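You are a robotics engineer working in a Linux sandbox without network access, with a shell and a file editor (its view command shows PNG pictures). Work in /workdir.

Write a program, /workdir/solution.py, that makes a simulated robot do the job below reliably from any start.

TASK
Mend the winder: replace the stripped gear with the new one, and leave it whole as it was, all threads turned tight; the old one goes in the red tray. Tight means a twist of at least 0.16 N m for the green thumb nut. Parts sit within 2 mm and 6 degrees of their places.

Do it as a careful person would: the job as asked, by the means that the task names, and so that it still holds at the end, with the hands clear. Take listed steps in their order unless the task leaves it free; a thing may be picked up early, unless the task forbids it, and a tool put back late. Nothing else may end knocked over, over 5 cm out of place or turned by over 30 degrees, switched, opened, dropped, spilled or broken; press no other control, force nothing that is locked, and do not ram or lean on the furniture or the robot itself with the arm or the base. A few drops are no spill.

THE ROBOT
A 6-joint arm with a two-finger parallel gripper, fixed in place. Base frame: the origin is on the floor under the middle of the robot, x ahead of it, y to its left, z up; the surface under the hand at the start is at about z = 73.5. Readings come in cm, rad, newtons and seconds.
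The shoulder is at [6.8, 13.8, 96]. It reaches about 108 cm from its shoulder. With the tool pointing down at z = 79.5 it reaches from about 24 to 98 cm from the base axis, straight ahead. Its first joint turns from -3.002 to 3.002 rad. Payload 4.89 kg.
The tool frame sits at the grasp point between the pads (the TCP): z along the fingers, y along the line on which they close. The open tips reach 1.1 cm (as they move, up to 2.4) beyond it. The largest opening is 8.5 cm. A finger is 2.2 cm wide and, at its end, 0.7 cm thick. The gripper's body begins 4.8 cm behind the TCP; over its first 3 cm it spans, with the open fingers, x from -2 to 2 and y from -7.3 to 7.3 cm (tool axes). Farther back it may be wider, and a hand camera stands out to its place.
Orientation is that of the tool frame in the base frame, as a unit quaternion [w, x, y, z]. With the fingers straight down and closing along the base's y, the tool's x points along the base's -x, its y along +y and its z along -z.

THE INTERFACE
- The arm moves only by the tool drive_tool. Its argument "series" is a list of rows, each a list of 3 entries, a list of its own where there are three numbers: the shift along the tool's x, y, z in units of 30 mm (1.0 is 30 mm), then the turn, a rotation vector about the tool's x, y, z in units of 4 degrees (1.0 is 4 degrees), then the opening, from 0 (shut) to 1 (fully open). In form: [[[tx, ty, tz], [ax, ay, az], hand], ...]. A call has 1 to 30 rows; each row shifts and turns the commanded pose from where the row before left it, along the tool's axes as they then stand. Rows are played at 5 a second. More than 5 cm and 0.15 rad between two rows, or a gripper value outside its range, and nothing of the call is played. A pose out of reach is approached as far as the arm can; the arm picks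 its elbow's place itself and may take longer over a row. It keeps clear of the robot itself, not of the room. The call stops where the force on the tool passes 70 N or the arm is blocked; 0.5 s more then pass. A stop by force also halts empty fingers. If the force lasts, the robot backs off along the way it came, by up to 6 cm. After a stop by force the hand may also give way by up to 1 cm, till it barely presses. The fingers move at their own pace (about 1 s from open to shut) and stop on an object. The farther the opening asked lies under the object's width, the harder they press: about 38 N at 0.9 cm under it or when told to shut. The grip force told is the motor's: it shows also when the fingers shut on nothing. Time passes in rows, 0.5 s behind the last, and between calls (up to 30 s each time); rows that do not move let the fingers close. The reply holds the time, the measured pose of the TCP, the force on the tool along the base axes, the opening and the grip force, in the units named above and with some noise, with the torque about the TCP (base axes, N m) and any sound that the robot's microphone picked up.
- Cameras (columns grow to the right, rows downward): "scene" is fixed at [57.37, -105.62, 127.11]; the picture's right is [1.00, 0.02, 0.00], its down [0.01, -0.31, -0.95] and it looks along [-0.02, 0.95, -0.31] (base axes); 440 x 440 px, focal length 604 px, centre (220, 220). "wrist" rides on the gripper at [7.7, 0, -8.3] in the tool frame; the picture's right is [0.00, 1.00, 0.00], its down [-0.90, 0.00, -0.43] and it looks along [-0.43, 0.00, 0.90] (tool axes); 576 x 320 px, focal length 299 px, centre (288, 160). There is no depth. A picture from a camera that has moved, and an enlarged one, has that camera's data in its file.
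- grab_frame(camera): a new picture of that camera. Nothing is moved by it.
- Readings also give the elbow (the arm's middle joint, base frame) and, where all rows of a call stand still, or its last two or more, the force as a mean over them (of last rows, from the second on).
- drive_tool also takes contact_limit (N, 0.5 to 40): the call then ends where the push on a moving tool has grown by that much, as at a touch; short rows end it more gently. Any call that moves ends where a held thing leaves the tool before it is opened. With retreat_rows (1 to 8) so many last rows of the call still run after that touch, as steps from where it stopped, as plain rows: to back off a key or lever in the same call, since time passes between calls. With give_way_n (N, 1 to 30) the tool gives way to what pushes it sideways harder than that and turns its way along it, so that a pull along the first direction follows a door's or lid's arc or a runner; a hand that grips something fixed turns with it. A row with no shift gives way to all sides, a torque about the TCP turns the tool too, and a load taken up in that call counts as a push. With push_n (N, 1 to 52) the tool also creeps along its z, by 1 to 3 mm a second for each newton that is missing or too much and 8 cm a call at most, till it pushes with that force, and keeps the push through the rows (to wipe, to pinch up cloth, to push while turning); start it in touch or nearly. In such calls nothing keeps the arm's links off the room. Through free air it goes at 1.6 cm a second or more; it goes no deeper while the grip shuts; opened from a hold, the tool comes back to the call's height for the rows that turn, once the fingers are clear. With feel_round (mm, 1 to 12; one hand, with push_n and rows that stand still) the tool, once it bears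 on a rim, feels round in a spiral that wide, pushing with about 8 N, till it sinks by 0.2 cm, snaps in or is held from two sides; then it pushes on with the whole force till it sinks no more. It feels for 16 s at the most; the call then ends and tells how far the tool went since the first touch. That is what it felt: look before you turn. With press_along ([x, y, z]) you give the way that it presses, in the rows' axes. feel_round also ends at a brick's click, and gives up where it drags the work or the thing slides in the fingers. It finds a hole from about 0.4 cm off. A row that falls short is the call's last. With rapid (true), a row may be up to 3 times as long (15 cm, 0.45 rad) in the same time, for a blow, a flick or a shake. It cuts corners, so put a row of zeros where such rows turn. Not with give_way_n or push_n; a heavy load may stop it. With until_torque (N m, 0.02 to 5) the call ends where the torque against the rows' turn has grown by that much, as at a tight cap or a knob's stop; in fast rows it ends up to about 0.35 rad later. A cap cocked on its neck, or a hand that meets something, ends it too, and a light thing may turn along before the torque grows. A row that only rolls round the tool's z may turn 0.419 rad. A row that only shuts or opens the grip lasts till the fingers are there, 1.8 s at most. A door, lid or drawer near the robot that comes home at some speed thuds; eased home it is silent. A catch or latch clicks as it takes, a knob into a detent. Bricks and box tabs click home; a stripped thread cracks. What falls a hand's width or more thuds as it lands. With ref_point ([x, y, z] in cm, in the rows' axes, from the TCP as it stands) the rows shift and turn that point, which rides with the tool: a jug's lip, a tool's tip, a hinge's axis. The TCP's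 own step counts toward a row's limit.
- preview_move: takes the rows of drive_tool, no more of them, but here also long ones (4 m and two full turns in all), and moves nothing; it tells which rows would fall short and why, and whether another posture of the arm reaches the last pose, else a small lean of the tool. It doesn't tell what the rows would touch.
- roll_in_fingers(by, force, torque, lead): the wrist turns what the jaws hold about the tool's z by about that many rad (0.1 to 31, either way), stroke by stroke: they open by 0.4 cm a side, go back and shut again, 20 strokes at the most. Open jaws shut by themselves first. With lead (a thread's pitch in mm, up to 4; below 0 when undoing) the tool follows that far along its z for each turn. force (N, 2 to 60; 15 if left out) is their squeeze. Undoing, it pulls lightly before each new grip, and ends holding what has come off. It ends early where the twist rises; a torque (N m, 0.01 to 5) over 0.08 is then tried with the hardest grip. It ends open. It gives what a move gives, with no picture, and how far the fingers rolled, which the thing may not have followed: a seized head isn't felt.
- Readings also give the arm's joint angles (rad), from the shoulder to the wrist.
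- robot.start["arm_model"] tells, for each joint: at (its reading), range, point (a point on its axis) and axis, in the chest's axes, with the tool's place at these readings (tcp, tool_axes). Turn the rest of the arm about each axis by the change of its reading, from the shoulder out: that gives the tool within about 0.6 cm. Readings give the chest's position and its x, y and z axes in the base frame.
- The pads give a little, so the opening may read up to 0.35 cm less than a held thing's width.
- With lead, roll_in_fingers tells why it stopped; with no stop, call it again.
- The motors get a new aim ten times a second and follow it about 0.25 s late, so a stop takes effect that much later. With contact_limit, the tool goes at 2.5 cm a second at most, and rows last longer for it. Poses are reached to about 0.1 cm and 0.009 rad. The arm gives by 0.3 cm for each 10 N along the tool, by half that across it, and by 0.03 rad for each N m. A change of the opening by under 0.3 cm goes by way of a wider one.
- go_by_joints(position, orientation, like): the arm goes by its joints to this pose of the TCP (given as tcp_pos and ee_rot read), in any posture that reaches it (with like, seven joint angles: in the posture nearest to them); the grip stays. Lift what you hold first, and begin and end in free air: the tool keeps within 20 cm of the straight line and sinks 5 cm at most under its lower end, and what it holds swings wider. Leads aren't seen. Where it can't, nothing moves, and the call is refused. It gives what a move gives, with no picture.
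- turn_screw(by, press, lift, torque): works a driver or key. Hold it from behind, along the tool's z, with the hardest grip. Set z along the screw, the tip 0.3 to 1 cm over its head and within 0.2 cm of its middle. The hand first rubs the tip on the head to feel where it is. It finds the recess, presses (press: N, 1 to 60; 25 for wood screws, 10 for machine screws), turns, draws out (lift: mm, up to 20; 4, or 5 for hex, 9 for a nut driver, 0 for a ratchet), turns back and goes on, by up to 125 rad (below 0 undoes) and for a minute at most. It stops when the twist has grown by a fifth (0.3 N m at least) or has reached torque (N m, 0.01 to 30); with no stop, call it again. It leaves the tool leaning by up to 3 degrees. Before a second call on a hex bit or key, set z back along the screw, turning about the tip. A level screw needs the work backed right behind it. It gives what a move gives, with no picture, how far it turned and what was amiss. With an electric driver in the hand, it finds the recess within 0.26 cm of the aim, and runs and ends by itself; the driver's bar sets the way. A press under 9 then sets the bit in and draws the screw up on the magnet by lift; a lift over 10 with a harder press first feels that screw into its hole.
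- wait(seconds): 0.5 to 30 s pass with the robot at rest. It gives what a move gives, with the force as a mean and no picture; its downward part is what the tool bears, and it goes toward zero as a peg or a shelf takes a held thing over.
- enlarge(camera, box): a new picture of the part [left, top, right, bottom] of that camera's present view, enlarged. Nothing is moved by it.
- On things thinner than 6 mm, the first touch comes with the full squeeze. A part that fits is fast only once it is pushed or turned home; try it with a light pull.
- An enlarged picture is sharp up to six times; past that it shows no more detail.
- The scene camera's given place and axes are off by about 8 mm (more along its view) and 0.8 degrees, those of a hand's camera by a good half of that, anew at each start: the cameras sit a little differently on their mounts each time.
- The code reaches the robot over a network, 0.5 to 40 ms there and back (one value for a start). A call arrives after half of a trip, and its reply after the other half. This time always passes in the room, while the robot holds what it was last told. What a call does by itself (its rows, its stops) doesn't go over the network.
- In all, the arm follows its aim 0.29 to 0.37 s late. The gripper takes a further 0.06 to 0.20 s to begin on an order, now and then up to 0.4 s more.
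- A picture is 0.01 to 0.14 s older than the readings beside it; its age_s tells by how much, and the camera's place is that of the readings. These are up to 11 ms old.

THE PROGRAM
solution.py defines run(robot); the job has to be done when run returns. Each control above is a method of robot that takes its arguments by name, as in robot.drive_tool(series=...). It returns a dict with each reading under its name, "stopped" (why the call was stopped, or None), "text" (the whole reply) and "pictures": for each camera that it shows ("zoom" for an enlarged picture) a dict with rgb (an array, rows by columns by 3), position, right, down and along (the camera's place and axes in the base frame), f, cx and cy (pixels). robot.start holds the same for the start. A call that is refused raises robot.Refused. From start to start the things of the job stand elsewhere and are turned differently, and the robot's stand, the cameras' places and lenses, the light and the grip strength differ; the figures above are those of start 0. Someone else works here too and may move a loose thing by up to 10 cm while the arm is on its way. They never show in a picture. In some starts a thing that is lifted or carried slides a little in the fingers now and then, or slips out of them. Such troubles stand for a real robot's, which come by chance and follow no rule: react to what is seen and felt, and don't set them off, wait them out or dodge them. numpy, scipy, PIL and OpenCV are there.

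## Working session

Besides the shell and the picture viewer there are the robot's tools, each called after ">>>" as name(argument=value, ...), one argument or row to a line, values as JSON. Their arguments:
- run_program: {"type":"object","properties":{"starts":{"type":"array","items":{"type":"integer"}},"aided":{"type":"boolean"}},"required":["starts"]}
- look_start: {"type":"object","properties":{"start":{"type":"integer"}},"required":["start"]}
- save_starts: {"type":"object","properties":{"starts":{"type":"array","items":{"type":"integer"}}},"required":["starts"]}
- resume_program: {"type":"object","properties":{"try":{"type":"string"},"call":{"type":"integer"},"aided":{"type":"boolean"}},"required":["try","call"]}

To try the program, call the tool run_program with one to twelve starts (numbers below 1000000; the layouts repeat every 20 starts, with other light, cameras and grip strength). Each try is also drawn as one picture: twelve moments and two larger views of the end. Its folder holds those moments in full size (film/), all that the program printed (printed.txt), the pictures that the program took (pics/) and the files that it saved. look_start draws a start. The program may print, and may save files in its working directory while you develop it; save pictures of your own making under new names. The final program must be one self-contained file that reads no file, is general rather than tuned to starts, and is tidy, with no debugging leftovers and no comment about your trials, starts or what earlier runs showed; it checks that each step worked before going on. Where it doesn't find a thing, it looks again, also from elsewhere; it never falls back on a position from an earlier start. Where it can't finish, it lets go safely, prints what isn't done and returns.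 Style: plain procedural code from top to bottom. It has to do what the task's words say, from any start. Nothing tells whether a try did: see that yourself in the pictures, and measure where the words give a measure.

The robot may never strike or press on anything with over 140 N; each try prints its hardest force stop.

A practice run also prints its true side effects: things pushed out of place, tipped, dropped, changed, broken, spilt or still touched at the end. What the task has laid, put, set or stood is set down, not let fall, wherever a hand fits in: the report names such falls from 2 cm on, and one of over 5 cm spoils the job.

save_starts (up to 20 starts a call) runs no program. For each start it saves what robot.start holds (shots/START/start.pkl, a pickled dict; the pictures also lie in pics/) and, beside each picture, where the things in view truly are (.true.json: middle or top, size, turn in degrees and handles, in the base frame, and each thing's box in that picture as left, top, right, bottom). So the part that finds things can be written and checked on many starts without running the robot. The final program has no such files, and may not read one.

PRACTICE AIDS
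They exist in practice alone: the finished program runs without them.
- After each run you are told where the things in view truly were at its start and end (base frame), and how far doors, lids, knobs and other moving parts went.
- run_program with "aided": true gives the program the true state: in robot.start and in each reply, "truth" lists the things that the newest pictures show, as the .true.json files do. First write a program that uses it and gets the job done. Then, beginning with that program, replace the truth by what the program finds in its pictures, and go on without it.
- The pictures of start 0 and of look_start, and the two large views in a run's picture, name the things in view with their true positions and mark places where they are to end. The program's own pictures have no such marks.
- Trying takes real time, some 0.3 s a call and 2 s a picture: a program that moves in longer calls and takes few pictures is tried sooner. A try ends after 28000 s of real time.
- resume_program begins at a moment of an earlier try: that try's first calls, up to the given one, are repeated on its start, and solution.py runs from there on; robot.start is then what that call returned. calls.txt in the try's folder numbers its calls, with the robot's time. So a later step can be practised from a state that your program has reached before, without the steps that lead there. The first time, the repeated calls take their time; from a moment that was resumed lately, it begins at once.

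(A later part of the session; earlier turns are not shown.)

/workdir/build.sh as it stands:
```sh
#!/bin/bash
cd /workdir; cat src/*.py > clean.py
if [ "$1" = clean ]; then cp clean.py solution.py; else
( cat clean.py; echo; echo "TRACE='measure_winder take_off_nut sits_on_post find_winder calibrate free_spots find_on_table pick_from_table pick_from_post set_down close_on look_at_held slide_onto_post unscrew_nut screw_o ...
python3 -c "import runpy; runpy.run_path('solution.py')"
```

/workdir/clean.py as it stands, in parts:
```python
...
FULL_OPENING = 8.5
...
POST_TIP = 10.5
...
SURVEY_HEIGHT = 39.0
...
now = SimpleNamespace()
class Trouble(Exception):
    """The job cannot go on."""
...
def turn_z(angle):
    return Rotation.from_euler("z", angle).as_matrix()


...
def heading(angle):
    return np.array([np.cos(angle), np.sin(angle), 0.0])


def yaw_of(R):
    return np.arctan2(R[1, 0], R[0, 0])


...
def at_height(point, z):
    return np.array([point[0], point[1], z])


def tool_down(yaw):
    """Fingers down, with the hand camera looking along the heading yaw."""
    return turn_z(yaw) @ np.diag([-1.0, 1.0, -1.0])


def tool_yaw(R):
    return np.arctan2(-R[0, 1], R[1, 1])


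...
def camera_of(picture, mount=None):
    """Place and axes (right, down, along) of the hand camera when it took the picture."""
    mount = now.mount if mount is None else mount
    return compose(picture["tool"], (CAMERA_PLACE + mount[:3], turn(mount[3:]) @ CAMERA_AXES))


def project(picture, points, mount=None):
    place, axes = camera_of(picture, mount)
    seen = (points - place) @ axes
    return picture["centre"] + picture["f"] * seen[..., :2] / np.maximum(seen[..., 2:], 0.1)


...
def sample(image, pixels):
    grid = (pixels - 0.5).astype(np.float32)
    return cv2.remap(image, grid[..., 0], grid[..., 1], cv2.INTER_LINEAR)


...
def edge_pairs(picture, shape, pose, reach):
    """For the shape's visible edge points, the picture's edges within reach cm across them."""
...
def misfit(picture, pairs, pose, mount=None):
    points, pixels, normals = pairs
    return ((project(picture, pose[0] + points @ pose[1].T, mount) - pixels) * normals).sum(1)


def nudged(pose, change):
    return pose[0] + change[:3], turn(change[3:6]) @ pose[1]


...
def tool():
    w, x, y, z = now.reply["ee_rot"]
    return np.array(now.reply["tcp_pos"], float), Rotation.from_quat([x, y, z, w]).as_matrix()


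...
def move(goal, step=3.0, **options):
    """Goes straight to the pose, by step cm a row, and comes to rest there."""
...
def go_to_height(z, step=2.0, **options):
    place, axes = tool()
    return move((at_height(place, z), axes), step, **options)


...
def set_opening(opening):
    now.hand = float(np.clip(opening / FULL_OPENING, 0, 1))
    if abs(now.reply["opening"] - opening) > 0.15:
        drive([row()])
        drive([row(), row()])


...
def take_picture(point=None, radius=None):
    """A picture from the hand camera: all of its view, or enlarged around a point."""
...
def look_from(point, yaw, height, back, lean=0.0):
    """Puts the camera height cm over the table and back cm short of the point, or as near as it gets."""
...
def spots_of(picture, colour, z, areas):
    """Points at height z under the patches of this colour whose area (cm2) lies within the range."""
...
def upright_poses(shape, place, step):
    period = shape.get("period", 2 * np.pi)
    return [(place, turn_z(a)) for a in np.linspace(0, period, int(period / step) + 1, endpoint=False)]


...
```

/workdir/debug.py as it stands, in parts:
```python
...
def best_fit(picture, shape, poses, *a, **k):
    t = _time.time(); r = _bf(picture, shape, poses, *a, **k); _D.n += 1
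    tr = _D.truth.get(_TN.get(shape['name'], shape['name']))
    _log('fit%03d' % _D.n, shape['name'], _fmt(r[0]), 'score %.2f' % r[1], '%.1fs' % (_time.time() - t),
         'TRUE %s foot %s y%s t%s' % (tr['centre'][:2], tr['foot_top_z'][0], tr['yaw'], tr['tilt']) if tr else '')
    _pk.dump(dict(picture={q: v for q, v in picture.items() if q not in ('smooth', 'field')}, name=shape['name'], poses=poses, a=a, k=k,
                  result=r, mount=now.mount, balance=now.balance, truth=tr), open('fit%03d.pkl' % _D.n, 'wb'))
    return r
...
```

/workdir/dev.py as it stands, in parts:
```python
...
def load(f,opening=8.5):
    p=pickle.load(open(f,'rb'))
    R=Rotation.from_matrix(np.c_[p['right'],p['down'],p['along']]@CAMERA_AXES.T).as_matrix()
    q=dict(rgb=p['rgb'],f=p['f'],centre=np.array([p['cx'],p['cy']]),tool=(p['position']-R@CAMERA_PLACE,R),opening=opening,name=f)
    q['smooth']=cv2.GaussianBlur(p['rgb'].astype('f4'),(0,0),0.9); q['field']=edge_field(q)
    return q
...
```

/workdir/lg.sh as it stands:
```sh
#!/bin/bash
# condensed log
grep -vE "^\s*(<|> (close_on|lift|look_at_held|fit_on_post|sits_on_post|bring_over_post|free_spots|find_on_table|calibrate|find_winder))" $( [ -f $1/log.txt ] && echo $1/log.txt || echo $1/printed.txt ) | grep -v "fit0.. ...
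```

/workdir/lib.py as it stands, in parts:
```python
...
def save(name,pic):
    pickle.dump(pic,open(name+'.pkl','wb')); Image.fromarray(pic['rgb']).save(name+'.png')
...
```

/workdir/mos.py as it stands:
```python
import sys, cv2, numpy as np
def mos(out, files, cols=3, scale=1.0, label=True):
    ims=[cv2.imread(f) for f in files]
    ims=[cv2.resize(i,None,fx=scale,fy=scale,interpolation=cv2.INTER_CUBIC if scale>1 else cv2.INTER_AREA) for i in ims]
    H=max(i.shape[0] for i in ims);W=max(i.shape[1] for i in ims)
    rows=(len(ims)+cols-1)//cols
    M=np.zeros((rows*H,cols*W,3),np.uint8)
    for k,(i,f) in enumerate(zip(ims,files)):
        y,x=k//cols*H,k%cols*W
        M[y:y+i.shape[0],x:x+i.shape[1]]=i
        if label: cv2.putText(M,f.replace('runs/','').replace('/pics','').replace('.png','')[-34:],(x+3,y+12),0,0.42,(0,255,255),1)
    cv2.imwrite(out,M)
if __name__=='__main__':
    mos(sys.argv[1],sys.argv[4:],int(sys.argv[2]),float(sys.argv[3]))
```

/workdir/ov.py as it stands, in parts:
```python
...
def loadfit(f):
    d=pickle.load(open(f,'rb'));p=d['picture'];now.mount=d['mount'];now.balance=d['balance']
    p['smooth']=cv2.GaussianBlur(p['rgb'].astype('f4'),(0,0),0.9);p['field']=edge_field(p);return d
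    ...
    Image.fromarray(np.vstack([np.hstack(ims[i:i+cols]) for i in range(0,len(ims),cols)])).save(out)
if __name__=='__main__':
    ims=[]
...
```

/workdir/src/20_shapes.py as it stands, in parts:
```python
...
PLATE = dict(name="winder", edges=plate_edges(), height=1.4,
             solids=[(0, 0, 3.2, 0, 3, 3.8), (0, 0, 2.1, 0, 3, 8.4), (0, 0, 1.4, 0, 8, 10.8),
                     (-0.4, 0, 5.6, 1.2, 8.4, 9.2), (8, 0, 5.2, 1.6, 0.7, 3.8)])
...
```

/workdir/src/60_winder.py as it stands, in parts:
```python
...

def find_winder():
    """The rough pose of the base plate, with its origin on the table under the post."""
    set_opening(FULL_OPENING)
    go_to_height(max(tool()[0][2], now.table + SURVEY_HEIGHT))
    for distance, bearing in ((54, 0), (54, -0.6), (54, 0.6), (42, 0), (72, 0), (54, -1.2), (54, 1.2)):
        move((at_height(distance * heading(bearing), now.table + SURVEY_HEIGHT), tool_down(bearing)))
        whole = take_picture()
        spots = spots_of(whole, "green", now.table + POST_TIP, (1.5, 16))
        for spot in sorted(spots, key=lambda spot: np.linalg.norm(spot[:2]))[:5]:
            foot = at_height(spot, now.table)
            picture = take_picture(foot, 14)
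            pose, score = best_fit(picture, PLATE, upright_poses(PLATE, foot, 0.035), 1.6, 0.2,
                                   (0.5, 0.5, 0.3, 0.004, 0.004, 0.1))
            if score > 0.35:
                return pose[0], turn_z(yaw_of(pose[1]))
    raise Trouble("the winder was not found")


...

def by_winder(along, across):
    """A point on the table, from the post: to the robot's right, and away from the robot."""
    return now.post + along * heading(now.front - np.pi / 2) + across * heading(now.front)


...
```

```bash
cd /workdir && for s in 4 5 6 7 9 10 11 12 13 14 15; do echo == $s; grep '!!' runs/012_start$s/printed.txt | grep -vE "hand crank in hand.*-> \[.* [2-4]\.[0-9]* *\]|red tray in hand|thumb nut MOVED.*-> .* 8[34]\.[0-9 ]*\]" | sed -E 's/ +/ /g' | cut -c1-130; done
```

```text
== 4
 !!#222 hand crank MOVED [ 56.8 -13.2 75.2] -> [ 49.7 -13. 75.2] yaw -45->-38 tilt 0 0
 !!#247 hand crank in hand [0.3 0. 0.94] -> [0.36 0.03 0.84] yaw -0->-0 tilt 0 2
 !!#259 string drum in hand [ 0.01 -0.02 4.53] -> [-0.04 0.01 4.01] yaw -0->-0 tilt 0 1
== 5
 !!#191 string drum in hand [-0.03 0.03 0.54] -> [-0.03 0.03 0.55] yaw -91->-101 tilt 0 0
 !!#199 new gear in hand [-0.01 0.06 3.74] -> [-0.03 0.05 3.82] yaw 176->173 tilt 0 0
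 !!#200 new gear in hand [-0.03 0.05 3.82] -> [-0.02 0.05 3.22] yaw 173->173 tilt 0 0
 !!#224 hand crank MOVED [ 0.35 -0.02 0.86] -> [46. -3.4 75.2] yaw 0->-34 tilt 0 0
 !!#262 string drum in hand [-0.11 0.05 4.52] -> [-0.03 0.02 3.95] yaw -6->0 tilt 0 0
== 6
== 7
 !!#97 string drum in hand [-0.01 0.05 0.33] -> [0.01 0.02 0.34] yaw -90->-81 tilt 0 0
 !!#154 new gear MOVED [-0.08 0.05 2.17] -> [ 72.2 -14.6 75.4] yaw -53->3 tilt 0 11
== 9
 !!#194 new gear in hand [-0.11 -0.08 3.59] -> [-0.13 -0.07 3.27] yaw -90->-90 tilt 0 0
== 10
 !!#156 new gear in hand [0.02 0. 2.16] -> [-0.06 -0.05 1.91] yaw -164->-165 tilt 0 0
 !!#185 string drum MOVED [70.5 7.3 75.5] -> [67. 12.7 75.5] yaw -45->-44 tilt 0 0
== 11
 !!#146 wheelset MOVED [108.1 -36.3 76.7] -> [114.3 -42.5 76.7] yaw -45->-45 tilt 2 2
 !!#147 wheelset MOVED [114.3 -42.5 76.7] -> [108.1 -36.3 76.7] yaw -45->-45 tilt 2 2
 !!#147 wheelset MOVED [108.1 -36.3 76.7] -> [114.3 -42.5 76.7] yaw -45->-45 tilt 2 2
 !!#149 wheelset MOVED [114.3 -42.5 76.7] -> [108.1 -36.3 76.7] yaw -45->-45 tilt 2 2
 !!#149 wheelset MOVED [108.1 -36.3 76.7] -> [114.3 -42.5 76.7] yaw -45->-45 tilt 2 2
 !!#150 wheelset MOVED [114.3 -42.5 76.7] -> [108.1 -36.3 76.7] yaw -45->-45 tilt 2 2
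 !!#150 wheelset MOVED [108.1 -36.3 76.7] -> [114.3 -42.5 76.7] yaw -45->-45 tilt 2 2
 !!#151 wheelset MOVED [114.3 -42.5 76.7] -> [108.1 -36.3 76.7] yaw -45->-45 tilt 2 2
 !!#151 wheelset MOVED [108.1 -36.3 76.7] -> [114.3 -42.5 76.7] yaw -45->-45 tilt 2 2
 !!#152 wheelset MOVED [114.3 -42.5 76.7] -> [108.1 -36.3 76.7] yaw -45->-45 tilt 2 2
 !!#152 wheelset MOVED [108.1 -36.3 76.7] -> [114.3 -42.5 76.7] yaw -45->-45 tilt 2 2
 !!#153 wheelset MOVED [114.3 -42.5 76.7] -> [108.1 -36.3 76.7] yaw -45->-45 tilt 2 2
 !!#153 wheelset MOVED [108.1 -36.3 76.7] -> [114.3 -42.5 76.7] yaw -45->-45 tilt 2 2
 !!#154 wheelset MOVED [114.3 -42.5 76.7] -> [108.1 -36.3 76.7] yaw -45->-45 tilt 2 2
 !!#154 wheelset MOVED [108.1 -36.3 76.7] -> [114.3 -42.5 76.7] yaw -45->-45 tilt 2 2
 !!#155 wheelset MOVED [114.3 -42.5 76.7] -> [108.1 -36.3 76.7] yaw -45->-45 tilt 2 2
 !!#155 wheelset MOVED [108.1 -36.3 76.7] -> [114.3 -42.5 76.7] yaw -45->-45 tilt 2 2
 !!#156 wheelset MOVED [114.3 -42.5 76.7] -> [108.1 -36.3 76.7] yaw -45->-45 tilt 2 2
 !!#156 wheelset MOVED [108.1 -36.3 76.7] -> [114.3 -42.5 76.7] yaw -45->-45 tilt 2 2
 !!#270 green thumb nut MOVED [-0.12 0.02 2.01] -> [ 49. -43.6 1.3] yaw -90->94 tilt 0 90
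 !!#290 winder leaflet MOVED [89.1 10.2 86.8] -> [91.1 11.4 86.8] yaw -43->-39 tilt 0 0
 !!#290 wheelset MOVED [114.3 -42.5 76.7] -> [108.1 -36.3 76.7] yaw -45->-45 tilt 2 2
 !!#291 winder leaflet MOVED [91.1 11.4 86.8] -> [91.4 12.1 86.8] yaw -39->-39 tilt 0 0
 !!#292 winder leaflet MOVED [91.4 12.1 86.8] -> [92.2 14.4 86.8] yaw -39->-45 tilt 0 0
== 12
 !!#220 hand crank MOVED [49.8 0.9 75.2] -> [42.9 7.7 75.2] yaw -45->-48 tilt 0 0
== 13
 !!#125 stripped gear in hand [-0.02 0.01 2.18] -> [0. 0.04 2.18] yaw -89->-82 tilt 0 0
 !!#189 string drum in hand [0.03 0.02 0.57] -> [ 0.07 -0.03 0.49] yaw -89->-83 tilt 0 0
== 14
 !!#194 new gear in hand [0. 0.02 3.83] -> [-0. 0.02 3.25] yaw 91->91 tilt 0 0
== 15
 !!#103 string drum MOVED [ 0.01 -0.03 0.63] -> [60.5 10.2 75.5] yaw -91->-90 tilt 0 0
 !!#150 wheelset MOVED [111.7 -25.7 76.7] -> [117.9 -31.9 76.7] yaw -45->-45 tilt 2 2
 !!#151 wheelset MOVED [117.9 -31.9 76.7] -> [111.7 -25.7 76.7] yaw -45->-45 tilt 2 2
 !!#151 wheelset MOVED [111.7 -25.7 76.7] -> [117.9 -31.9 76.7] yaw -45->-45 tilt 2 2
 !!#153 wheelset MOVED [117.9 -31.9 76.7] -> [111.7 -25.7 76.7] yaw -45->-45 tilt 2 2
 !!#153 wheelset MOVED [111.7 -25.7 76.7] -> [117.9 -31.9 76.7] yaw -45->-45 tilt 2 2
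 !!#154 wheelset MOVED [117.9 -31.9 76.7] -> [111.7 -25.7 76.7] yaw -45->-45 tilt 2 2
 !!#154 wheelset MOVED [111.7 -25.7 76.7] -> [117.9 -31.9 76.7] yaw -45->-45 tilt 2 2
 !!#155 wheelset MOVED [117.9 -31.9 76.7] -> [111.7 -25.7 76.7] yaw -45->-45 tilt 2 2
 !!#155 wheelset MOVED [111.7 -25.7 76.7] -> [117.9 -31.9 76.7] yaw -45->-45 tilt 2 2
 !!#156 wheelset MOVED [117.9 -31.9 76.7] -> [111.7 -25.7 76.7] yaw -45->-45 tilt 2 2
 !!#156 wheelset MOVED [111.7 -25.7 76.7] -> [117.9 -31.9 76.7] yaw -45->-45 tilt 2 2
 !!#157 wheelset MOVED [117.9 -31.9 76.7] -> [111.7 -25.7 76.7] yaw -45->-45 tilt 2 2
 !!#157 wheelset MOVED [111.7 -25.7 76.7] -> [117.9 -31.9 76.7] yaw -45->-45 tilt 2 2
 !!#158 wheelset MOVED [117.9 -31.9 76.7] -> [111.7 -25.7 76.7] yaw -45->-45 tilt 2 2
 !!#158 wheelset MOVED [111.7 -25.7 76.7] -> [117.9 -31.9 76.7] yaw -45->-45 tilt 2 2
 !!#159 wheelset MOVED [117.9 -31.9 76.7] -> [111.7 -25.7 76.7] yaw -45->-45 tilt 2 2
 !!#159 wheelset MOVED [111.7 -25.7 76.7] -> [117.9 -31.9 76.7] yaw -45->-45 tilt 2 2
 !!#160 wheelset MOVED [117.9 -31.9 76.7] -> [111.7 -25.7 76.7] yaw -45->-45 tilt 2 2
 !!#160 wheelset MOVED [111.7 -25.7 76.7] -> [117.9 -31.9 76.7] yaw -45->-45 tilt 2 2
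 !!#161 wheelset MOVED [117.9 -31.9 76.7] -> [111.7 -25.7 76.7] yaw -45->-45 tilt 2 2
 !!#161 wheelset MOVED [111.7 -25.7 76.7] -> [117.9 -31.9 76.7] yaw -45->-45 tilt 2 2
 !!#162 wheelset MOVED [117.9 -31.9 76.7] -> [111.7 -25.7 76.7] yaw -45->-45 tilt 2 2
 !!#162 wheelset MOVED [111.7 -25.7 76.7] -> [117.9 -31.9 76.7] yaw -45->-45 tilt 2 2
```

```bash
cd /workdir && ./lg.sh runs/012_start5 | grep -B6 -A5 '!!#224' ; echo; ./lg.sh runs/012_start15 | grep -B8 -A5 '!!#103'; echo;  ./lg.sh runs/012_start4 | grep -B4 -A7 '!!#222'; ./lg.sh runs/012_start10 | grep -B4 -A4 '!!#185'; for s in 4 5 6 7 9 10 11 12 13 14 15; do echo -n "$s: "; grep -E "feel_round" runs/012_start$s/printed.txt | sed -E 's/.*first touch: (\[[^]]*\]).*/\1/' | tr '\n' ' '; echo; done
```

```text
> put_on (crank) t=545.9 call=208
 > pick_from_table (crank) t=545.9 call=208
 fit023 crank <[46.51 -2.39 73.53] y-45.1 t0.0> score 0.92 3.1s TRUE [46.2, -2.1] foot 73.5 y-45.0 t0
 #217 {'cl': 12} [46.5, -2.48, 77.81] F [0.12, 0.12, 0.09] open 5.0 0.2 []
 fit024 crank <[46.47 -2.33 73.53] y-45.2 t0.0> score 0.92 0.3s TRUE [46.2, -2.1] foot 73.5 y-45.0 t0
 #220 {'cl': 6} [46.45, -2.34, 76.28] F [-0.23, 0.06, 0.08] open 5.0 0.1 []
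 !!#224 hand crank MOVED [ 0.35 -0.02 0.86] -> [46. -3.4 75.2] yaw 0->-34 tilt 0 0
 #224 {'cl': 20} [46.4, -2.27, 80.82] F [-0.4, -0.5, 0.3] open 1.8 0.0 ['stopped in row 12: the held thing left the tool; the commanded pose is now the measured one']
 > pick_from_table (crank) t=577.4 call=227
 fit025 crank <[46.33 -3.69 73.53] y-34.2 t0.0> score 0.87 4.0s TRUE [46.0, -3.4] foot 73.5 y-34.0 t0
 #238 {'cl': 12} [46.28, -3.61, 77.9] F [0.15, 0.05, 0.14] open 5.04 0.1 []
 fit026 crank <[46.3 -3.63 73.53] y-34.2 t0.0> score 0.93 0.6s TRUE [46.0, -3.4] foot 73.5 y-34.0 t0

 fit009 crank <[70.51 3.11 81.93] y134.0 t1.5> score 0.18 5.2s TRUE [53.3, 4.3] foot 73.5 y-45.0 t0
> take_off (drum) t=349.3 call=84
 > pick_from_post (drum) t=357.1 call=87
 #91 {'cl': 12} [70.42, 2.61, 88.03] F [-0.12, -0.16, -0.06] open 6.24 0.1 []
 #93 {'cl': 6} [70.6, 2.44, 81.3] F [0.22, -0.05, -0.13] open 6.24 0.0 []
 #100 {'cl': 20} [70.53, 2.75, 88.08] F [-0.18, 0.0, -0.07] open 4.22 40.5 []
 fit010 drum <[70.49 2.64 85.5 ] y-45.4 t0.3> score 0.65 0.6s TRUE [70.5, 2.7] foot 85.4 y-45.0 t0
 > set_down (drum <[59.52 10.71 73.59] y-45.3 t0.0>) t=382.4 call=101
 !!#103 string drum MOVED [ 0.01 -0.03 0.63] -> [60.5 10.2 75.5] yaw -91->-90 tilt 0 0
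 #103 {} [59.64, 10.34, 89.66] F [-0.83, 0.03, 0.29] open 3.0 0.1 ['heard: thud']
 #104 {'cl': 12} [59.64, 10.34, 89.66] F [1.2, 1.5, -0.6] open 3.0 0.1 ['stopped in row 1: the held thing left the tool; the commanded pose is now the measured one']
 fit011 drum <[70.9 2.43 78.75] y48.9 t1.8> score 0.16 2.2s TRUE [60.5, 10.2] foot 73.5 y-90.0 t0
> put_in_tray () t=396.3 call=112
 fit012 red tray <[62.08 25.46 73.59] y134.9 t0.0> score 0.82 3.6s 

 fit022 drum <[56.36 2.68 78.55] y45.5 t0.4> score 0.62 0.9s TRUE [56.4, 2.7] foot 78.5 y-45.0 t0
> put_on (crank) t=565.1 call=213
 > pick_from_table (crank) t=565.1 call=213
 fit023 crank <[ 57.04 -13.54 73.59] y-45.0 t0.0> score 0.94 3.9s TRUE [56.8, -13.2] foot 73.5 y-45.0 t0
 !!#222 hand crank MOVED [ 56.8 -13.2 75.2] -> [ 49.7 -13. 75.2] yaw -45->-38 tilt 0 0
 #222 {'cl': 12} [57.02, -13.5, 78.07] F [-0.1, -0.16, 0.11] open 5.06 0.1 []
 fit024 crank <[ 56.32 -13.52 73.59] y-51.9 t0.0> score 0.02 0.3s TRUE [49.7, -13.0] foot 73.5 y-38.0 t0
 > pick_from_table (crank) t=582.6 call=223
 fit025 crank <[ 49.97 -13.27 73.59] y-38.2 t0.0> score 0.90 4.6s TRUE [49.7, -13.0] foot 73.5 y-38.0 t0
 #235 {'cl': 12} [50.12, -13.05, 77.98] F [0.13, -0.05, 0.03] open 5.03 0.1 []
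 fit026 crank <[ 49.94 -13.22 73.59] y-38.1 t0.0> score 0.90 0.3s TRUE [49.7, -13.0] foot 73.5 y-38.0 t0
 #238 {'cl': 6} [49.93, -13.31, 76.15] F [-0.18, -0.13, -0.31] open 5.03 0.0 []
 fit019 new gear <[81.19 -0.86 76.57] y44.5 t0.2> score 0.72 1.2s TRUE [81.2, -0.8] foot 76.5 y-135.0 t0
> put_on (drum) t=507.9 call=176
 > pick_from_table (drum) t=507.9 call=176
 fit020 drum <[70.55 7.27 73.56] y45.1 t0.0> score 0.71 1.3s TRUE [70.5, 7.3] foot 73.5 y-45.0 t0
 !!#185 string drum MOVED [70.5 7.3 75.5] -> [67. 12.7 75.5] yaw -45->-44 tilt 0 0
 #185 {'cl': 12} [70.59, 7.47, 81.08] F [-0.2, 0.37, -0.49] open 6.2 0.1 []
 fit021 drum <[70.51 7.31 73.56] y48.3 t0.0> score 0.01 0.3s TRUE [67.0, 12.7] foot 73.5 y-44.0 t0
 > pick_from_table (drum) t=521.4 call=186
 fit022 drum <[75.66 1.27 73.56] y55.0 t0.0> score 0.12 1.1s TRUE [67.0, 12.7] foot 73.5 y-44.0 t0
4: [-0.03, 0.1, -3.39] [0.0, -0.03, -0.51] 
5: [-0.06, -0.08, 0.0] [0.04, 0.09, -0.01] [0.01, -0.07, -0.51] 
6: [-0.08, 0.01, -3.38] 
7: 
9: 
10: [-0.04, 0.06, -6.09] [-0.05, -0.03, 0.01] 
11: [-0.13, 0.05, -3.38] 
12: [0.05, 0.07, 0.0] 
13: [-0.01, 0.0, -6.09] [-0.1, 0.06, -3.38] 
14: [0.15, 0.05, -7.48] 
15: [0.12, -0.02, -6.08] [-0.08, -0.03, -3.38] 
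```

```bash
cd /workdir && python3 mos.py v/a.png 2 1 runs/012_start7/film/11*.png $(ls runs/012_start7/pics/*zoom.png | tail -2) $(ls runs/012_start11/pics/*zoom.png | tail -1)
```

```text
(no output)
```

View /workdir/v/a.png

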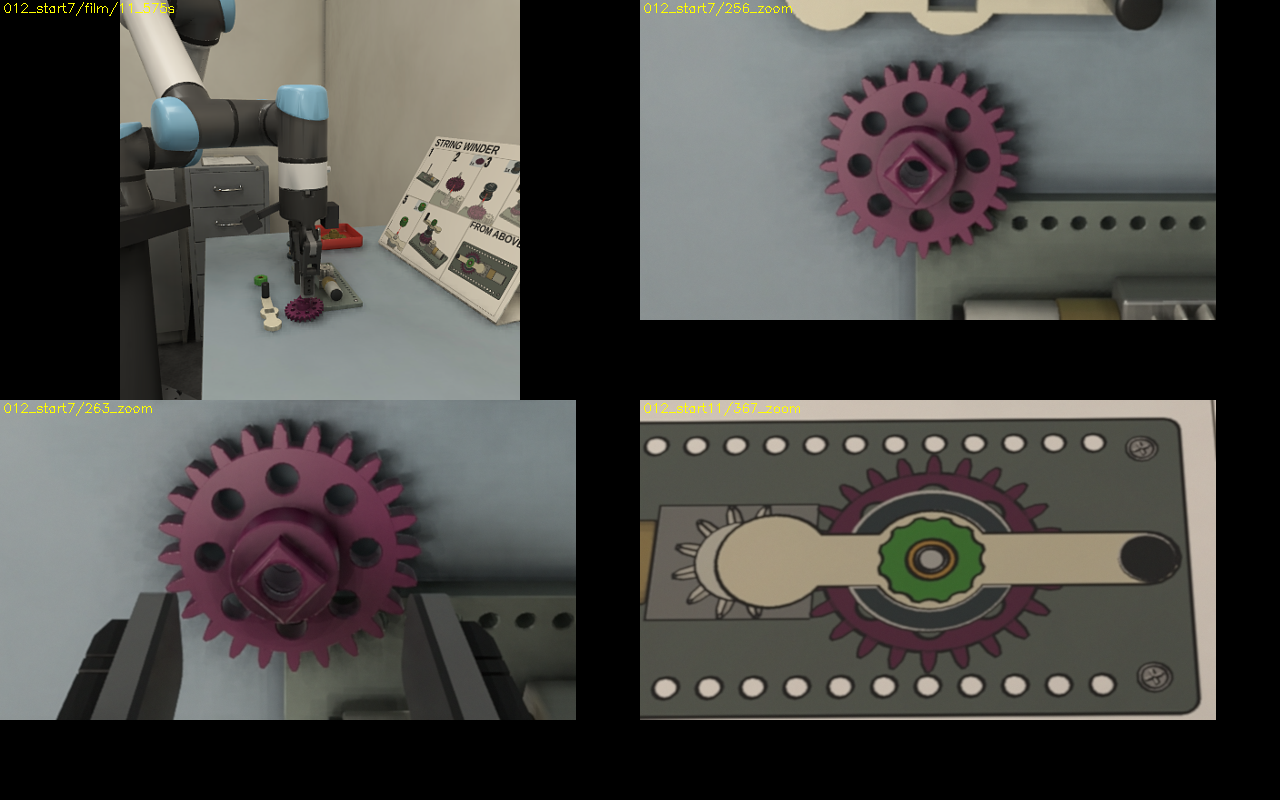

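```bash
cd /workdir && cat > t_cal.py <<'EOF'
import glob,time
exec(open('ov.py').read().split("if __name__")[0])
run_=sys.argv[1]
D=[loadfit(f) for f in sorted(glob.glob(run_+'/fit00[1-7].pkl'))]
plate=D[0]['result'][0]; plate=(plate[0],turn_z(yaw_of(plate[1])))
now.mount=np.zeros(6)
pictures=[d['picture'] for d in D[1:]]; pairs=[edge_pairs(d['picture'],PLATE,d['result'][0],0.08) for d in D[1:]]
print([len(p[0]) for p in pairs])
def pose_of(x): return nudged(plate, np.r_[x[6:9], 0, 0, x[9]])
def errors(x):
    return np.concatenate([0.15 * misfit(picture, pair, pose_of(x), x[:6]) for picture, pair in zip(pictures, pairs)] + [x[:3] / 5, x[3:6] / 0.1])
for kw in (dict(loss="soft_l1", f_scale=0.1, x_scale="jac"),dict(x_scale=np.r_[1,1,1,.03,.03,.03,1,1,1,.03])):
    r=least_squares(errors,np.zeros(10),**kw); print(r.x[:3],np.degrees(r.x[3:6]),pose_of(r.x)[0],np.degrees(yaw_of(pose_of(r.x)[1])),r.cost,r.nfev,r.status,[round(float(np.median(abs(misfit(a,b,pose_of(r.x),r.x[:6])))),2) for a,b in zip(pictures,pairs)])
r=least_squares(errors,r.x,loss="soft_l1", f_scale=0.1,x_scale=np.r_[1,1,1,.03,.03,.03,1,1,1,.03]); print(r.x[:3],np.degrees(r.x[3:6]),pose_of(r.x)[0],np.degrees(yaw_of(pose_of(r.x)[1])),r.cost,r.nfev,r.status,[round(float(np.median(abs(misfit(a,b,pose_of(r.x),r.x[:6])))),2) for a,b in zip(pictures,pairs)])
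EOF
python3 t_cal.py runs/012_start8; python3 t_cal.py runs/012_start9
python3 - <<'EOF'
import json,numpy as np,cv2,pickle
from PIL import Image
d=pickle.load(open('/workdir/shots/0/start.pkl','rb')); p=d['pictures']['scene']; k=5
im=cv2.resize(p['rgb'],None,fx=k,fy=k,interpolation=cv2.INTER_CUBIC)
T=np.array(d['tcp_pos']); R=np.diag([-1,1,-1.])
def pr(q):
    v=T+R@q-np.array(p['position']); return (np.array([p['cx'],p['cy']])+p['f']*np.array([v@p['right'],v@p['down']])/(v@p['along']))*k
for x in range(-12,15,2):
    for z in range(-30,5,2):
        u=pr(np.array([x,0,z])); cv2.circle(im,tuple(int(a) for a in u),3 if (x%10 or z%10) else 6,(255,0,0),-1)
a=pr(np.array([16,0,-32]));b=pr(np.array([-16,0,6]))
Image.fromarray(im[max(0,int(a[1])):int(b[1]),int(a[0]):int(b[0])]).save('/workdir/v/a.png')
EOF
```

```text
[393, 474, 357, 453, 377, 394]
[ 1.161 -1.286 -1.718] [  1.175  -1.918 -13.793] [70.06  -5.185 76.023] -31.504714387021064 78.0747291490726 33 2 [0.41, 0.69, 0.96, 1.63, 4.75, 5.74]
[ 1.044  0.066 -1.259] [ 1.898 -1.763 -7.054] [70.45  -4.802 75.574] -38.01918608916925 361.4896541183928 9 2 [2.34, 1.11, 3.89, 3.09, 3.08, 4.33]
[ 1.161 -1.287 -1.718] [  1.175  -1.918 -13.793] [70.06  -5.185 76.023] -31.504383940415362 78.07472911770783 19 2 [0.41, 0.69, 0.96, 1.63, 4.75, 5.74]
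[385, 477, 321, 490, 383, 397]
[ 0.533 -0.126 -0.67 ] [0.153 0.331 0.03 ] [60.004 -0.839 73.563] -45.15709885385316 43.99070960712047 11 2 [0.39, 0.31, 0.37, 0.36, 0.3, 6.14]
[ 0.273  1.023 -0.907] [1.502 0.466 3.535] [60.36  -0.738 73.763] -48.458083999218445 244.2712289567354 7 2 [2.51, 0.45, 3.3, 1.08, 0.95, 4.12]
[ 0.533 -0.126 -0.67 ] [0.153 0.331 0.03 ] [60.004 -0.839 73.563] -45.15710040285946 43.990709607104534 11 2 [0.39, 0.31, 0.37, 0.36, 0.3, 6.14]
```

View /workdir/v/a.png

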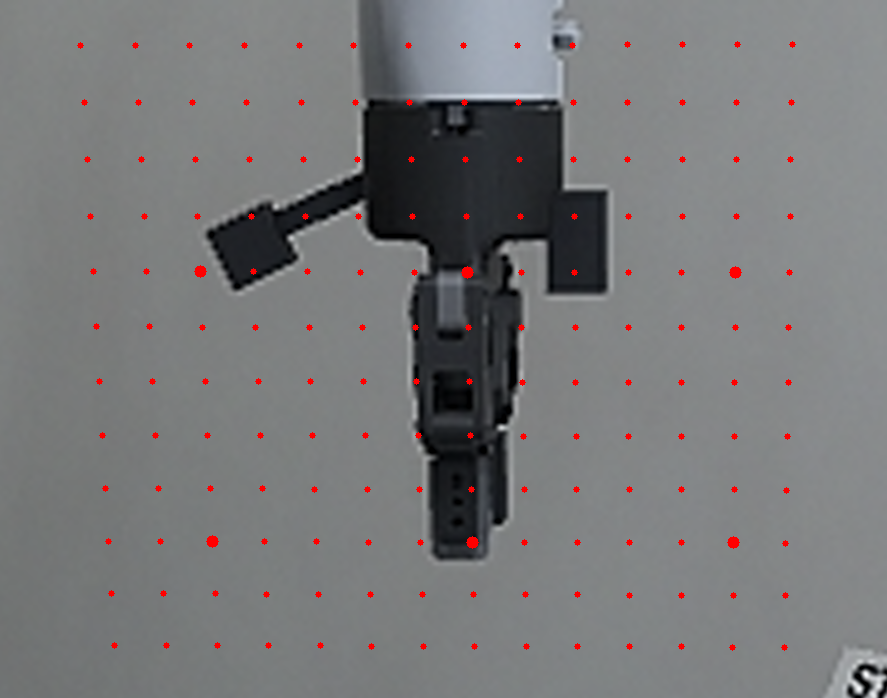

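```bash
cd /workdir && ls runs/012_start8/pics | head -40 | tr '\n' ' '; cat $(ls runs/012_start8/pics/*zoom.json | sed -n 7p); cat > t_cal2.py <<'EOF'
import glob,time,json
exec(open('ov.py').read().split("if __name__")[0])
for run_ in sys.argv[1:]:
  J=[json.load(open(f)) for f in sorted(glob.glob(run_+'/pics/*zoom.json'))[:7]]
  for f,j in zip(sorted(glob.glob(run_+'/fit00[1-7].pkl')),J):
    d=loadfit(f); p=d['picture']
    print(f[-19:],camera_of(p,np.zeros(6))[0]-np.array(j['position']),j.get('age_s'),'yaw',np.degrees(tool_yaw(p['tool'][1])).round(1),d['result'][0][0],round(d['result'][1],2), p['f'])
EOF
python3 t_cal2.py runs/012_start8 runs/012_start9; python3 ov.py 2 1 runs/012_start8/fit00[4-7].pkl runs/012_start9/fit00[67].pkl
```

```text
000_scene.json 000_scene.png 000_wrist.json 000_wrist.png 003_wrist.json 003_wrist.png 004_zoom.json 004_zoom.png 008_zoom.json 008_zoom.png 012_zoom.json 012_zoom.png 015_zoom.json 015_zoom.png 020_zoom.json 020_zoom.png 025_zoom.json 025_zoom.png 028_zoom.json 028_zoom.png 033_wrist.json 033_wrist.png 036_wrist.json 036_wrist.png {"position": [73.8, -14.88, 98.5], "right": [-1.0, -0.0086, 0.0026], "down": [-0.0066, 0.9024, 0.4309], "along": [-0.006, 0.4309, -0.9024], "f": 372.0, "cx": 288.6, "cy": 199.0, "age_s": 0.033}2_start8/fit001.pkl [-0.106 -0.077  0.004] 0.031 yaw 0.0 [71.084 -4.621 74.155] 0.85 609.5
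2_start8/fit002.pkl [-0.09  -0.095  0.02 ] 0.055 yaw 44.6 [71.197 -4.171 74.132] 0.81 372.0
2_start8/fit003.pkl [-0.114 -0.064  0.035] 0.025 yaw -29.8 [70.958 -4.906 74.128] 0.81 372.3
2_start8/fit004.pkl [-0.106 -0.025 -0.014] 0.042 yaw -98.4 [70.223 -4.914 74.068] 0.7 369.5
2_start8/fit005.pkl [-0.106 -0.038  0.011] 0.036 yaw -24.1 [70.45  -4.206 73.884] 0.79 354.4
2_start8/fit006.pkl [-0.084 -0.075  0.015] 0.043 yaw 44.5 [71.07  -4.252 74.266] 0.88 418.1
2_start8/fit007.pkl [-0.103 -0.088  0.012] 0.033 yaw 90.5 [71.554 -4.484 74.106] 0.72 372.0
2_start9/fit001.pkl [-0.131  0.014  0.019] 0.042 yaw 0.0 [60.728 -0.682 73.048] 0.76 566.2
2_start9/fit002.pkl [-0.146  0.041  0.022] 0.049 yaw 44.6 [60.316 -0.185 72.937] 0.77 387.4
2_start9/fit003.pkl [-0.145  0.007  0.016] 0.016 yaw -29.5 [60.691 -1.015 72.909] 0.81 384.5
2_start9/fit004.pkl [-0.113  0.037  0.02 ] 0.031 yaw -98.3 [60.057 -1.465 73.352] 0.67 387.4
2_start9/fit005.pkl [-0.154  0.054  0.026] 0.022 yaw -24.0 [60.52  -0.835 72.777] 0.83 370.9
2_start9/fit006.pkl [-0.125  0.044  0.021] 0.04 yaw 44.9 [60.434 -0.089 73.162] 0.86 430.6
2_start9/fit007.pkl [-0.11   0.01  -0.008] 0.021 yaw 90.9 [60.47  -0.842 72.95 ] 0.67 385.9
```

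View /workdir/v/a.png

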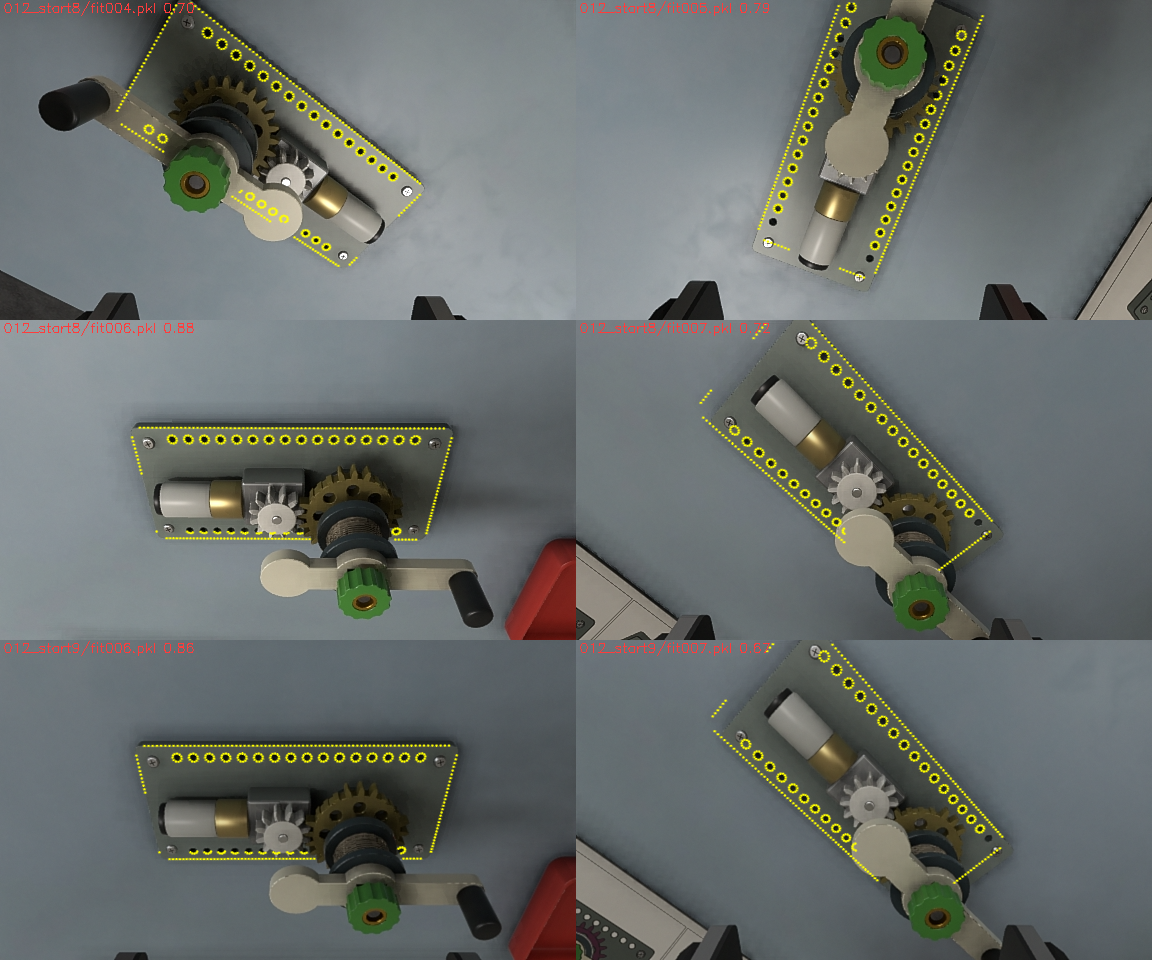

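```bash
cd /workdir && python3 - <<'EOF'
p='src/60_winder.py'; s=open(p).read()
old=s[s.index('def find_winder'):s.index('def by_winder')]
s=s.replace(old,'''def fit_plate(picture, poses, grain):
    """The base plate's pose and its agreement; its rows of holes also fit a hole or two along."""
    freedom = (0.5, 0.5, 0.5, 0.01, 0.01, 0.05)
    place, axes = best_fit(picture, PLATE, poses, 1.8, grain, freedom)[0]
    return best_fit(picture, PLATE, [(place + k * axes[:, 0], axes) for k in range(-2, 3)], 0.1, 0.1, freedom)


def find_winder():
    """The rough pose of the base plate, with its origin on the table under the post."""
    set_opening(FULL_OPENING)
    go_to_height(max(tool()[0][2], now.table + SURVEY_HEIGHT))
    for distance, bearing in ((54, 0), (54, -0.6), (54, 0.6), (42, 0), (72, 0), (54, -1.2), (54, 1.2)):
        move((at_height(distance * heading(bearing), now.table + SURVEY_HEIGHT), tool_down(bearing)))
        spots = spots_of(take_picture(), "green", now.table + POST_TIP, (1.5, 16))
        for spot in sorted(spots, key=lambda spot: np.linalg.norm(spot[:2]))[:5]:
            foot = at_height(spot, now.table)
            pose, score = fit_plate(take_picture(foot, 14), upright_poses(PLATE, foot, 0.035), 0.2)
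            if score > 0.45:
                return pose[0], turn_z(yaw_of(pose[1]))
    raise Trouble("the winder was not found")


def solve_mount(views, plate):
    """The camera's mount and the plate's pose that suit all views; and each view's error in pixels."""
    def misfits(x):
        return [misfit(picture, pairs, nudged(plate, np.r_[x[6:9], 0, 0, x[9]]), x[:6]) for picture, pairs in views]

    x = least_squares(lambda x: np.concatenate(misfits(x) + [x[:3] / 0.75, x[3:6] / 0.015]),
                      np.zeros(10), loss="soft_l1", f_scale=0.67, x_scale="jac").x
    return x[:6], nudged(plate, np.r_[x[6:9], 0, 0, x[9]]), [np.median(abs(errors)) for errors in misfits(x)]


def calibrate(plate):
    """Fits the camera's mount and the plate's pose to views of the plate from all round."""
    middle = plate[0] + 3.6 * plate[1][:, 0]
    views = []
    for yaw, lean in ((0, 0), (-1.3, 0), (-2.5, 0), (-1.2, -0.3), (0, 0.25), (0.8, 0),
                      (-1.9, 0), (-0.6, 0.2), (0.4, -0.2), (-0.6, -0.2)):
        look_from(middle, now.front + yaw, 25, 25 * np.tan(0.3 + lean), lean)
        picture = take_picture(middle, 11)
        pose, score = fit_plate(picture, [nudged(plate, np.r_[np.zeros(5), a]) for a in (-0.02, 0, 0.02)], 0.1)
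        if score > 0.45:
            views.append((picture, edge_pairs(picture, PLATE, pose, 0.08)))
        if len(views) >= 6:
            mount, pose, errors = solve_mount(views, plate)
            if max(errors) < 1.2:
                now.mount = mount
                return pose
            del views[int(np.argmax(errors))]
    raise Trouble("the winder's base plate could not be measured")


''')
open(p,'w').write(s)
EOF
./build.sh; cat > t_cal.py <<'EOF'
import glob,time,re
exec(open('ov.py').read().split("if __name__")[0])
for run_ in sys.argv[1:]:
    D=[loadfit(f) for f in sorted(glob.glob(run_+'/fit00[1-7].pkl'))]
    now.mount=np.zeros(6)
    p0,s0=fit_plate(D[0]['picture'],D[0]['poses'],0.2); plate=(p0[0],turn_z(yaw_of(p0[1])))
    views=[];sc=[]
    for d in D[1:]:
        pose,s=fit_plate(d['picture'],[nudged(plate, np.r_[np.zeros(5), a]) for a in (-0.02, 0, 0.02)],0.1); sc.append('%.2f/%.2f'%(s,d['result'][1])); views.append((d['picture'],edge_pairs(d['picture'],PLATE,pose,0.08)))
    m,pose,e=solve_mount(views,plate)
    print(run_[5:],'%.2f'%s0,*sc,m[:3].round(2),np.degrees(m[3:]).round(2),pose[0].round(2),np.degrees(yaw_of(pose[1])).round(1),round(max(e),2))
EOF
python3 t_cal.py runs/012_start{4,5,6,7,8,9} > v/1.txt & python3 t_cal.py runs/012_start{10,11,12,13,14,15} > v/2.txt; wait; cat v/1.txt v/2.txt
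```

```text
012_start4 0.83 0.76/0.76 0.81/0.81 0.66/0.67 0.81/0.81 0.87/0.87 0.72/0.72 [-0.14  0.31  0.45] [ 0.45 -0.04 -0.29] [56.41  2.67 73.58] -45.0 0.42
012_start5 0.79 0.77/0.77 0.80/0.80 0.69/0.69 0.84/0.84 0.88/0.88 0.70/0.63 [-0.06 -0.44 -0.01] [-0.18 -0.34  0.3 ] [63.51 -4.38 73.54] -45.1 0.37
012_start6 0.79 0.78/0.78 0.84/0.84 0.70/0.70 0.85/0.85 0.86/0.87 0.73/0.73 [-0.07 -0.19 -0.45] [-0.1   0.37  0.52] [67.04  6.23 73.6 ] -45.3 0.35
012_start7 0.82 0.77/0.77 0.82/0.82 0.70/0.71 0.84/0.84 0.88/0.88 0.71/0.71 [ 0.06 -0.23  0.24] [ 0.14 -0.29 -0.62] [67.   -0.87 73.5 ] -44.7 0.51
012_start8 0.85 0.81/0.81 0.81/0.81 0.70/0.70 0.84/0.79 0.88/0.88 0.77/0.72 [0.53 0.41 0.57] [ 0.42  0.14 -0.31] [70.57 -4.39 73.5 ] -45.1 0.29
012_start9 0.76 0.77/0.77 0.81/0.81 0.67/0.67 0.83/0.83 0.86/0.86 0.70/0.67 [ 0.56 -0.33 -0.64] [-0.14  0.32 -0.39] [59.96 -0.85 73.54] -44.8 0.32
012_start10 0.84 0.78/0.78 0.83/0.83 0.69/0.69 0.80/0.80 0.87/0.87 0.71/0.71 [-0.26  0.23  0.46] [-0.08  0.22  0.35] [81.23 -0.83 73.56] -45.4 0.4
012_start11 0.80 0.79/0.79 0.82/0.82 0.70/0.70 0.85/0.85 0.87/0.87 0.70/0.70 [ 0.04  0.   -0.03] [-0.1  -0.13  0.57] [67.08 -7.89 73.54] -45.8 0.56
012_start12 0.82 0.76/0.77 0.84/0.84 0.70/0.70 0.85/0.85 0.88/0.88 0.73/0.73 [ 0.35 -0.4  -0.17] [-0.16  0.02  0.55] [67.04 -0.83 73.54] -45.4 0.51
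012_start13 0.80 0.79/0.79 0.82/0.82 0.66/0.67 0.83/0.84 0.86/0.86 0.73/0.68 [0.48 0.1  0.16] [-0.19  0.14 -0.58] [63.53 -4.41 73.52] -45.1 0.37
012_start14 0.72 0.78/0.78 0.80/0.81 0.70/0.70 0.83/0.83 0.88/0.88 0.73/0.73 [ 0.45 -0.33 -0.13] [ 0.13 -0.45 -0.72] [63.48  9.73 73.57] -44.8 0.32
012_start15 0.83 0.77/0.77 0.78/0.78 0.68/0.68 0.81/0.81 0.87/0.87 0.71/0.65 [-0.42 -0.15  0.48] [-0.18 -0.15  0.1 ] [70.56  2.67 73.6 ] -45.2 0.3
```

```bash
cd /workdir && cat > t_s.py <<'EOF'
exec(open('ov.py').read().split("if __name__")[0])
d=loadfit('runs/012_start8/fit006.pkl'); now.mount=np.r_[0.53,0.41,0.57,np.radians([0.42,0.14,-0.31])]
plate=(np.array([70.57,-4.39,73.5]),turn_z(np.radians(-45.1)))
p=d['picture']
# rectified view at z=0.7
u,v=np.meshgrid(np.arange(-7,14.5,0.02),np.arange(5,-5,-0.02))
P=plate[0]+np.dstack([u,v,0*u+0.75])@plate[1].T
ims=[]
for f in (6,7,5):
    p=loadfit('runs/012_start8/fit00%d.pkl'%f)['picture']; now.mount=np.r_[0.53,0.41,0.57,np.radians([0.42,0.14,-0.31])]
    im=sample(p['rgb'],project(p,P)).copy()
    for x in (-5.2,12.5):
        for y in (-3.4,3.4): cv2.circle(im,(int((x+7)/0.02),int((5-y)/0.02)),int(0.38/0.02),(255,255,0),1)
    ims.append(im)
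Image.fromarray(np.vstack(ims[:2])).save('v/a.png')
EOF
python3 t_s.py
```

```text
(no output)
```

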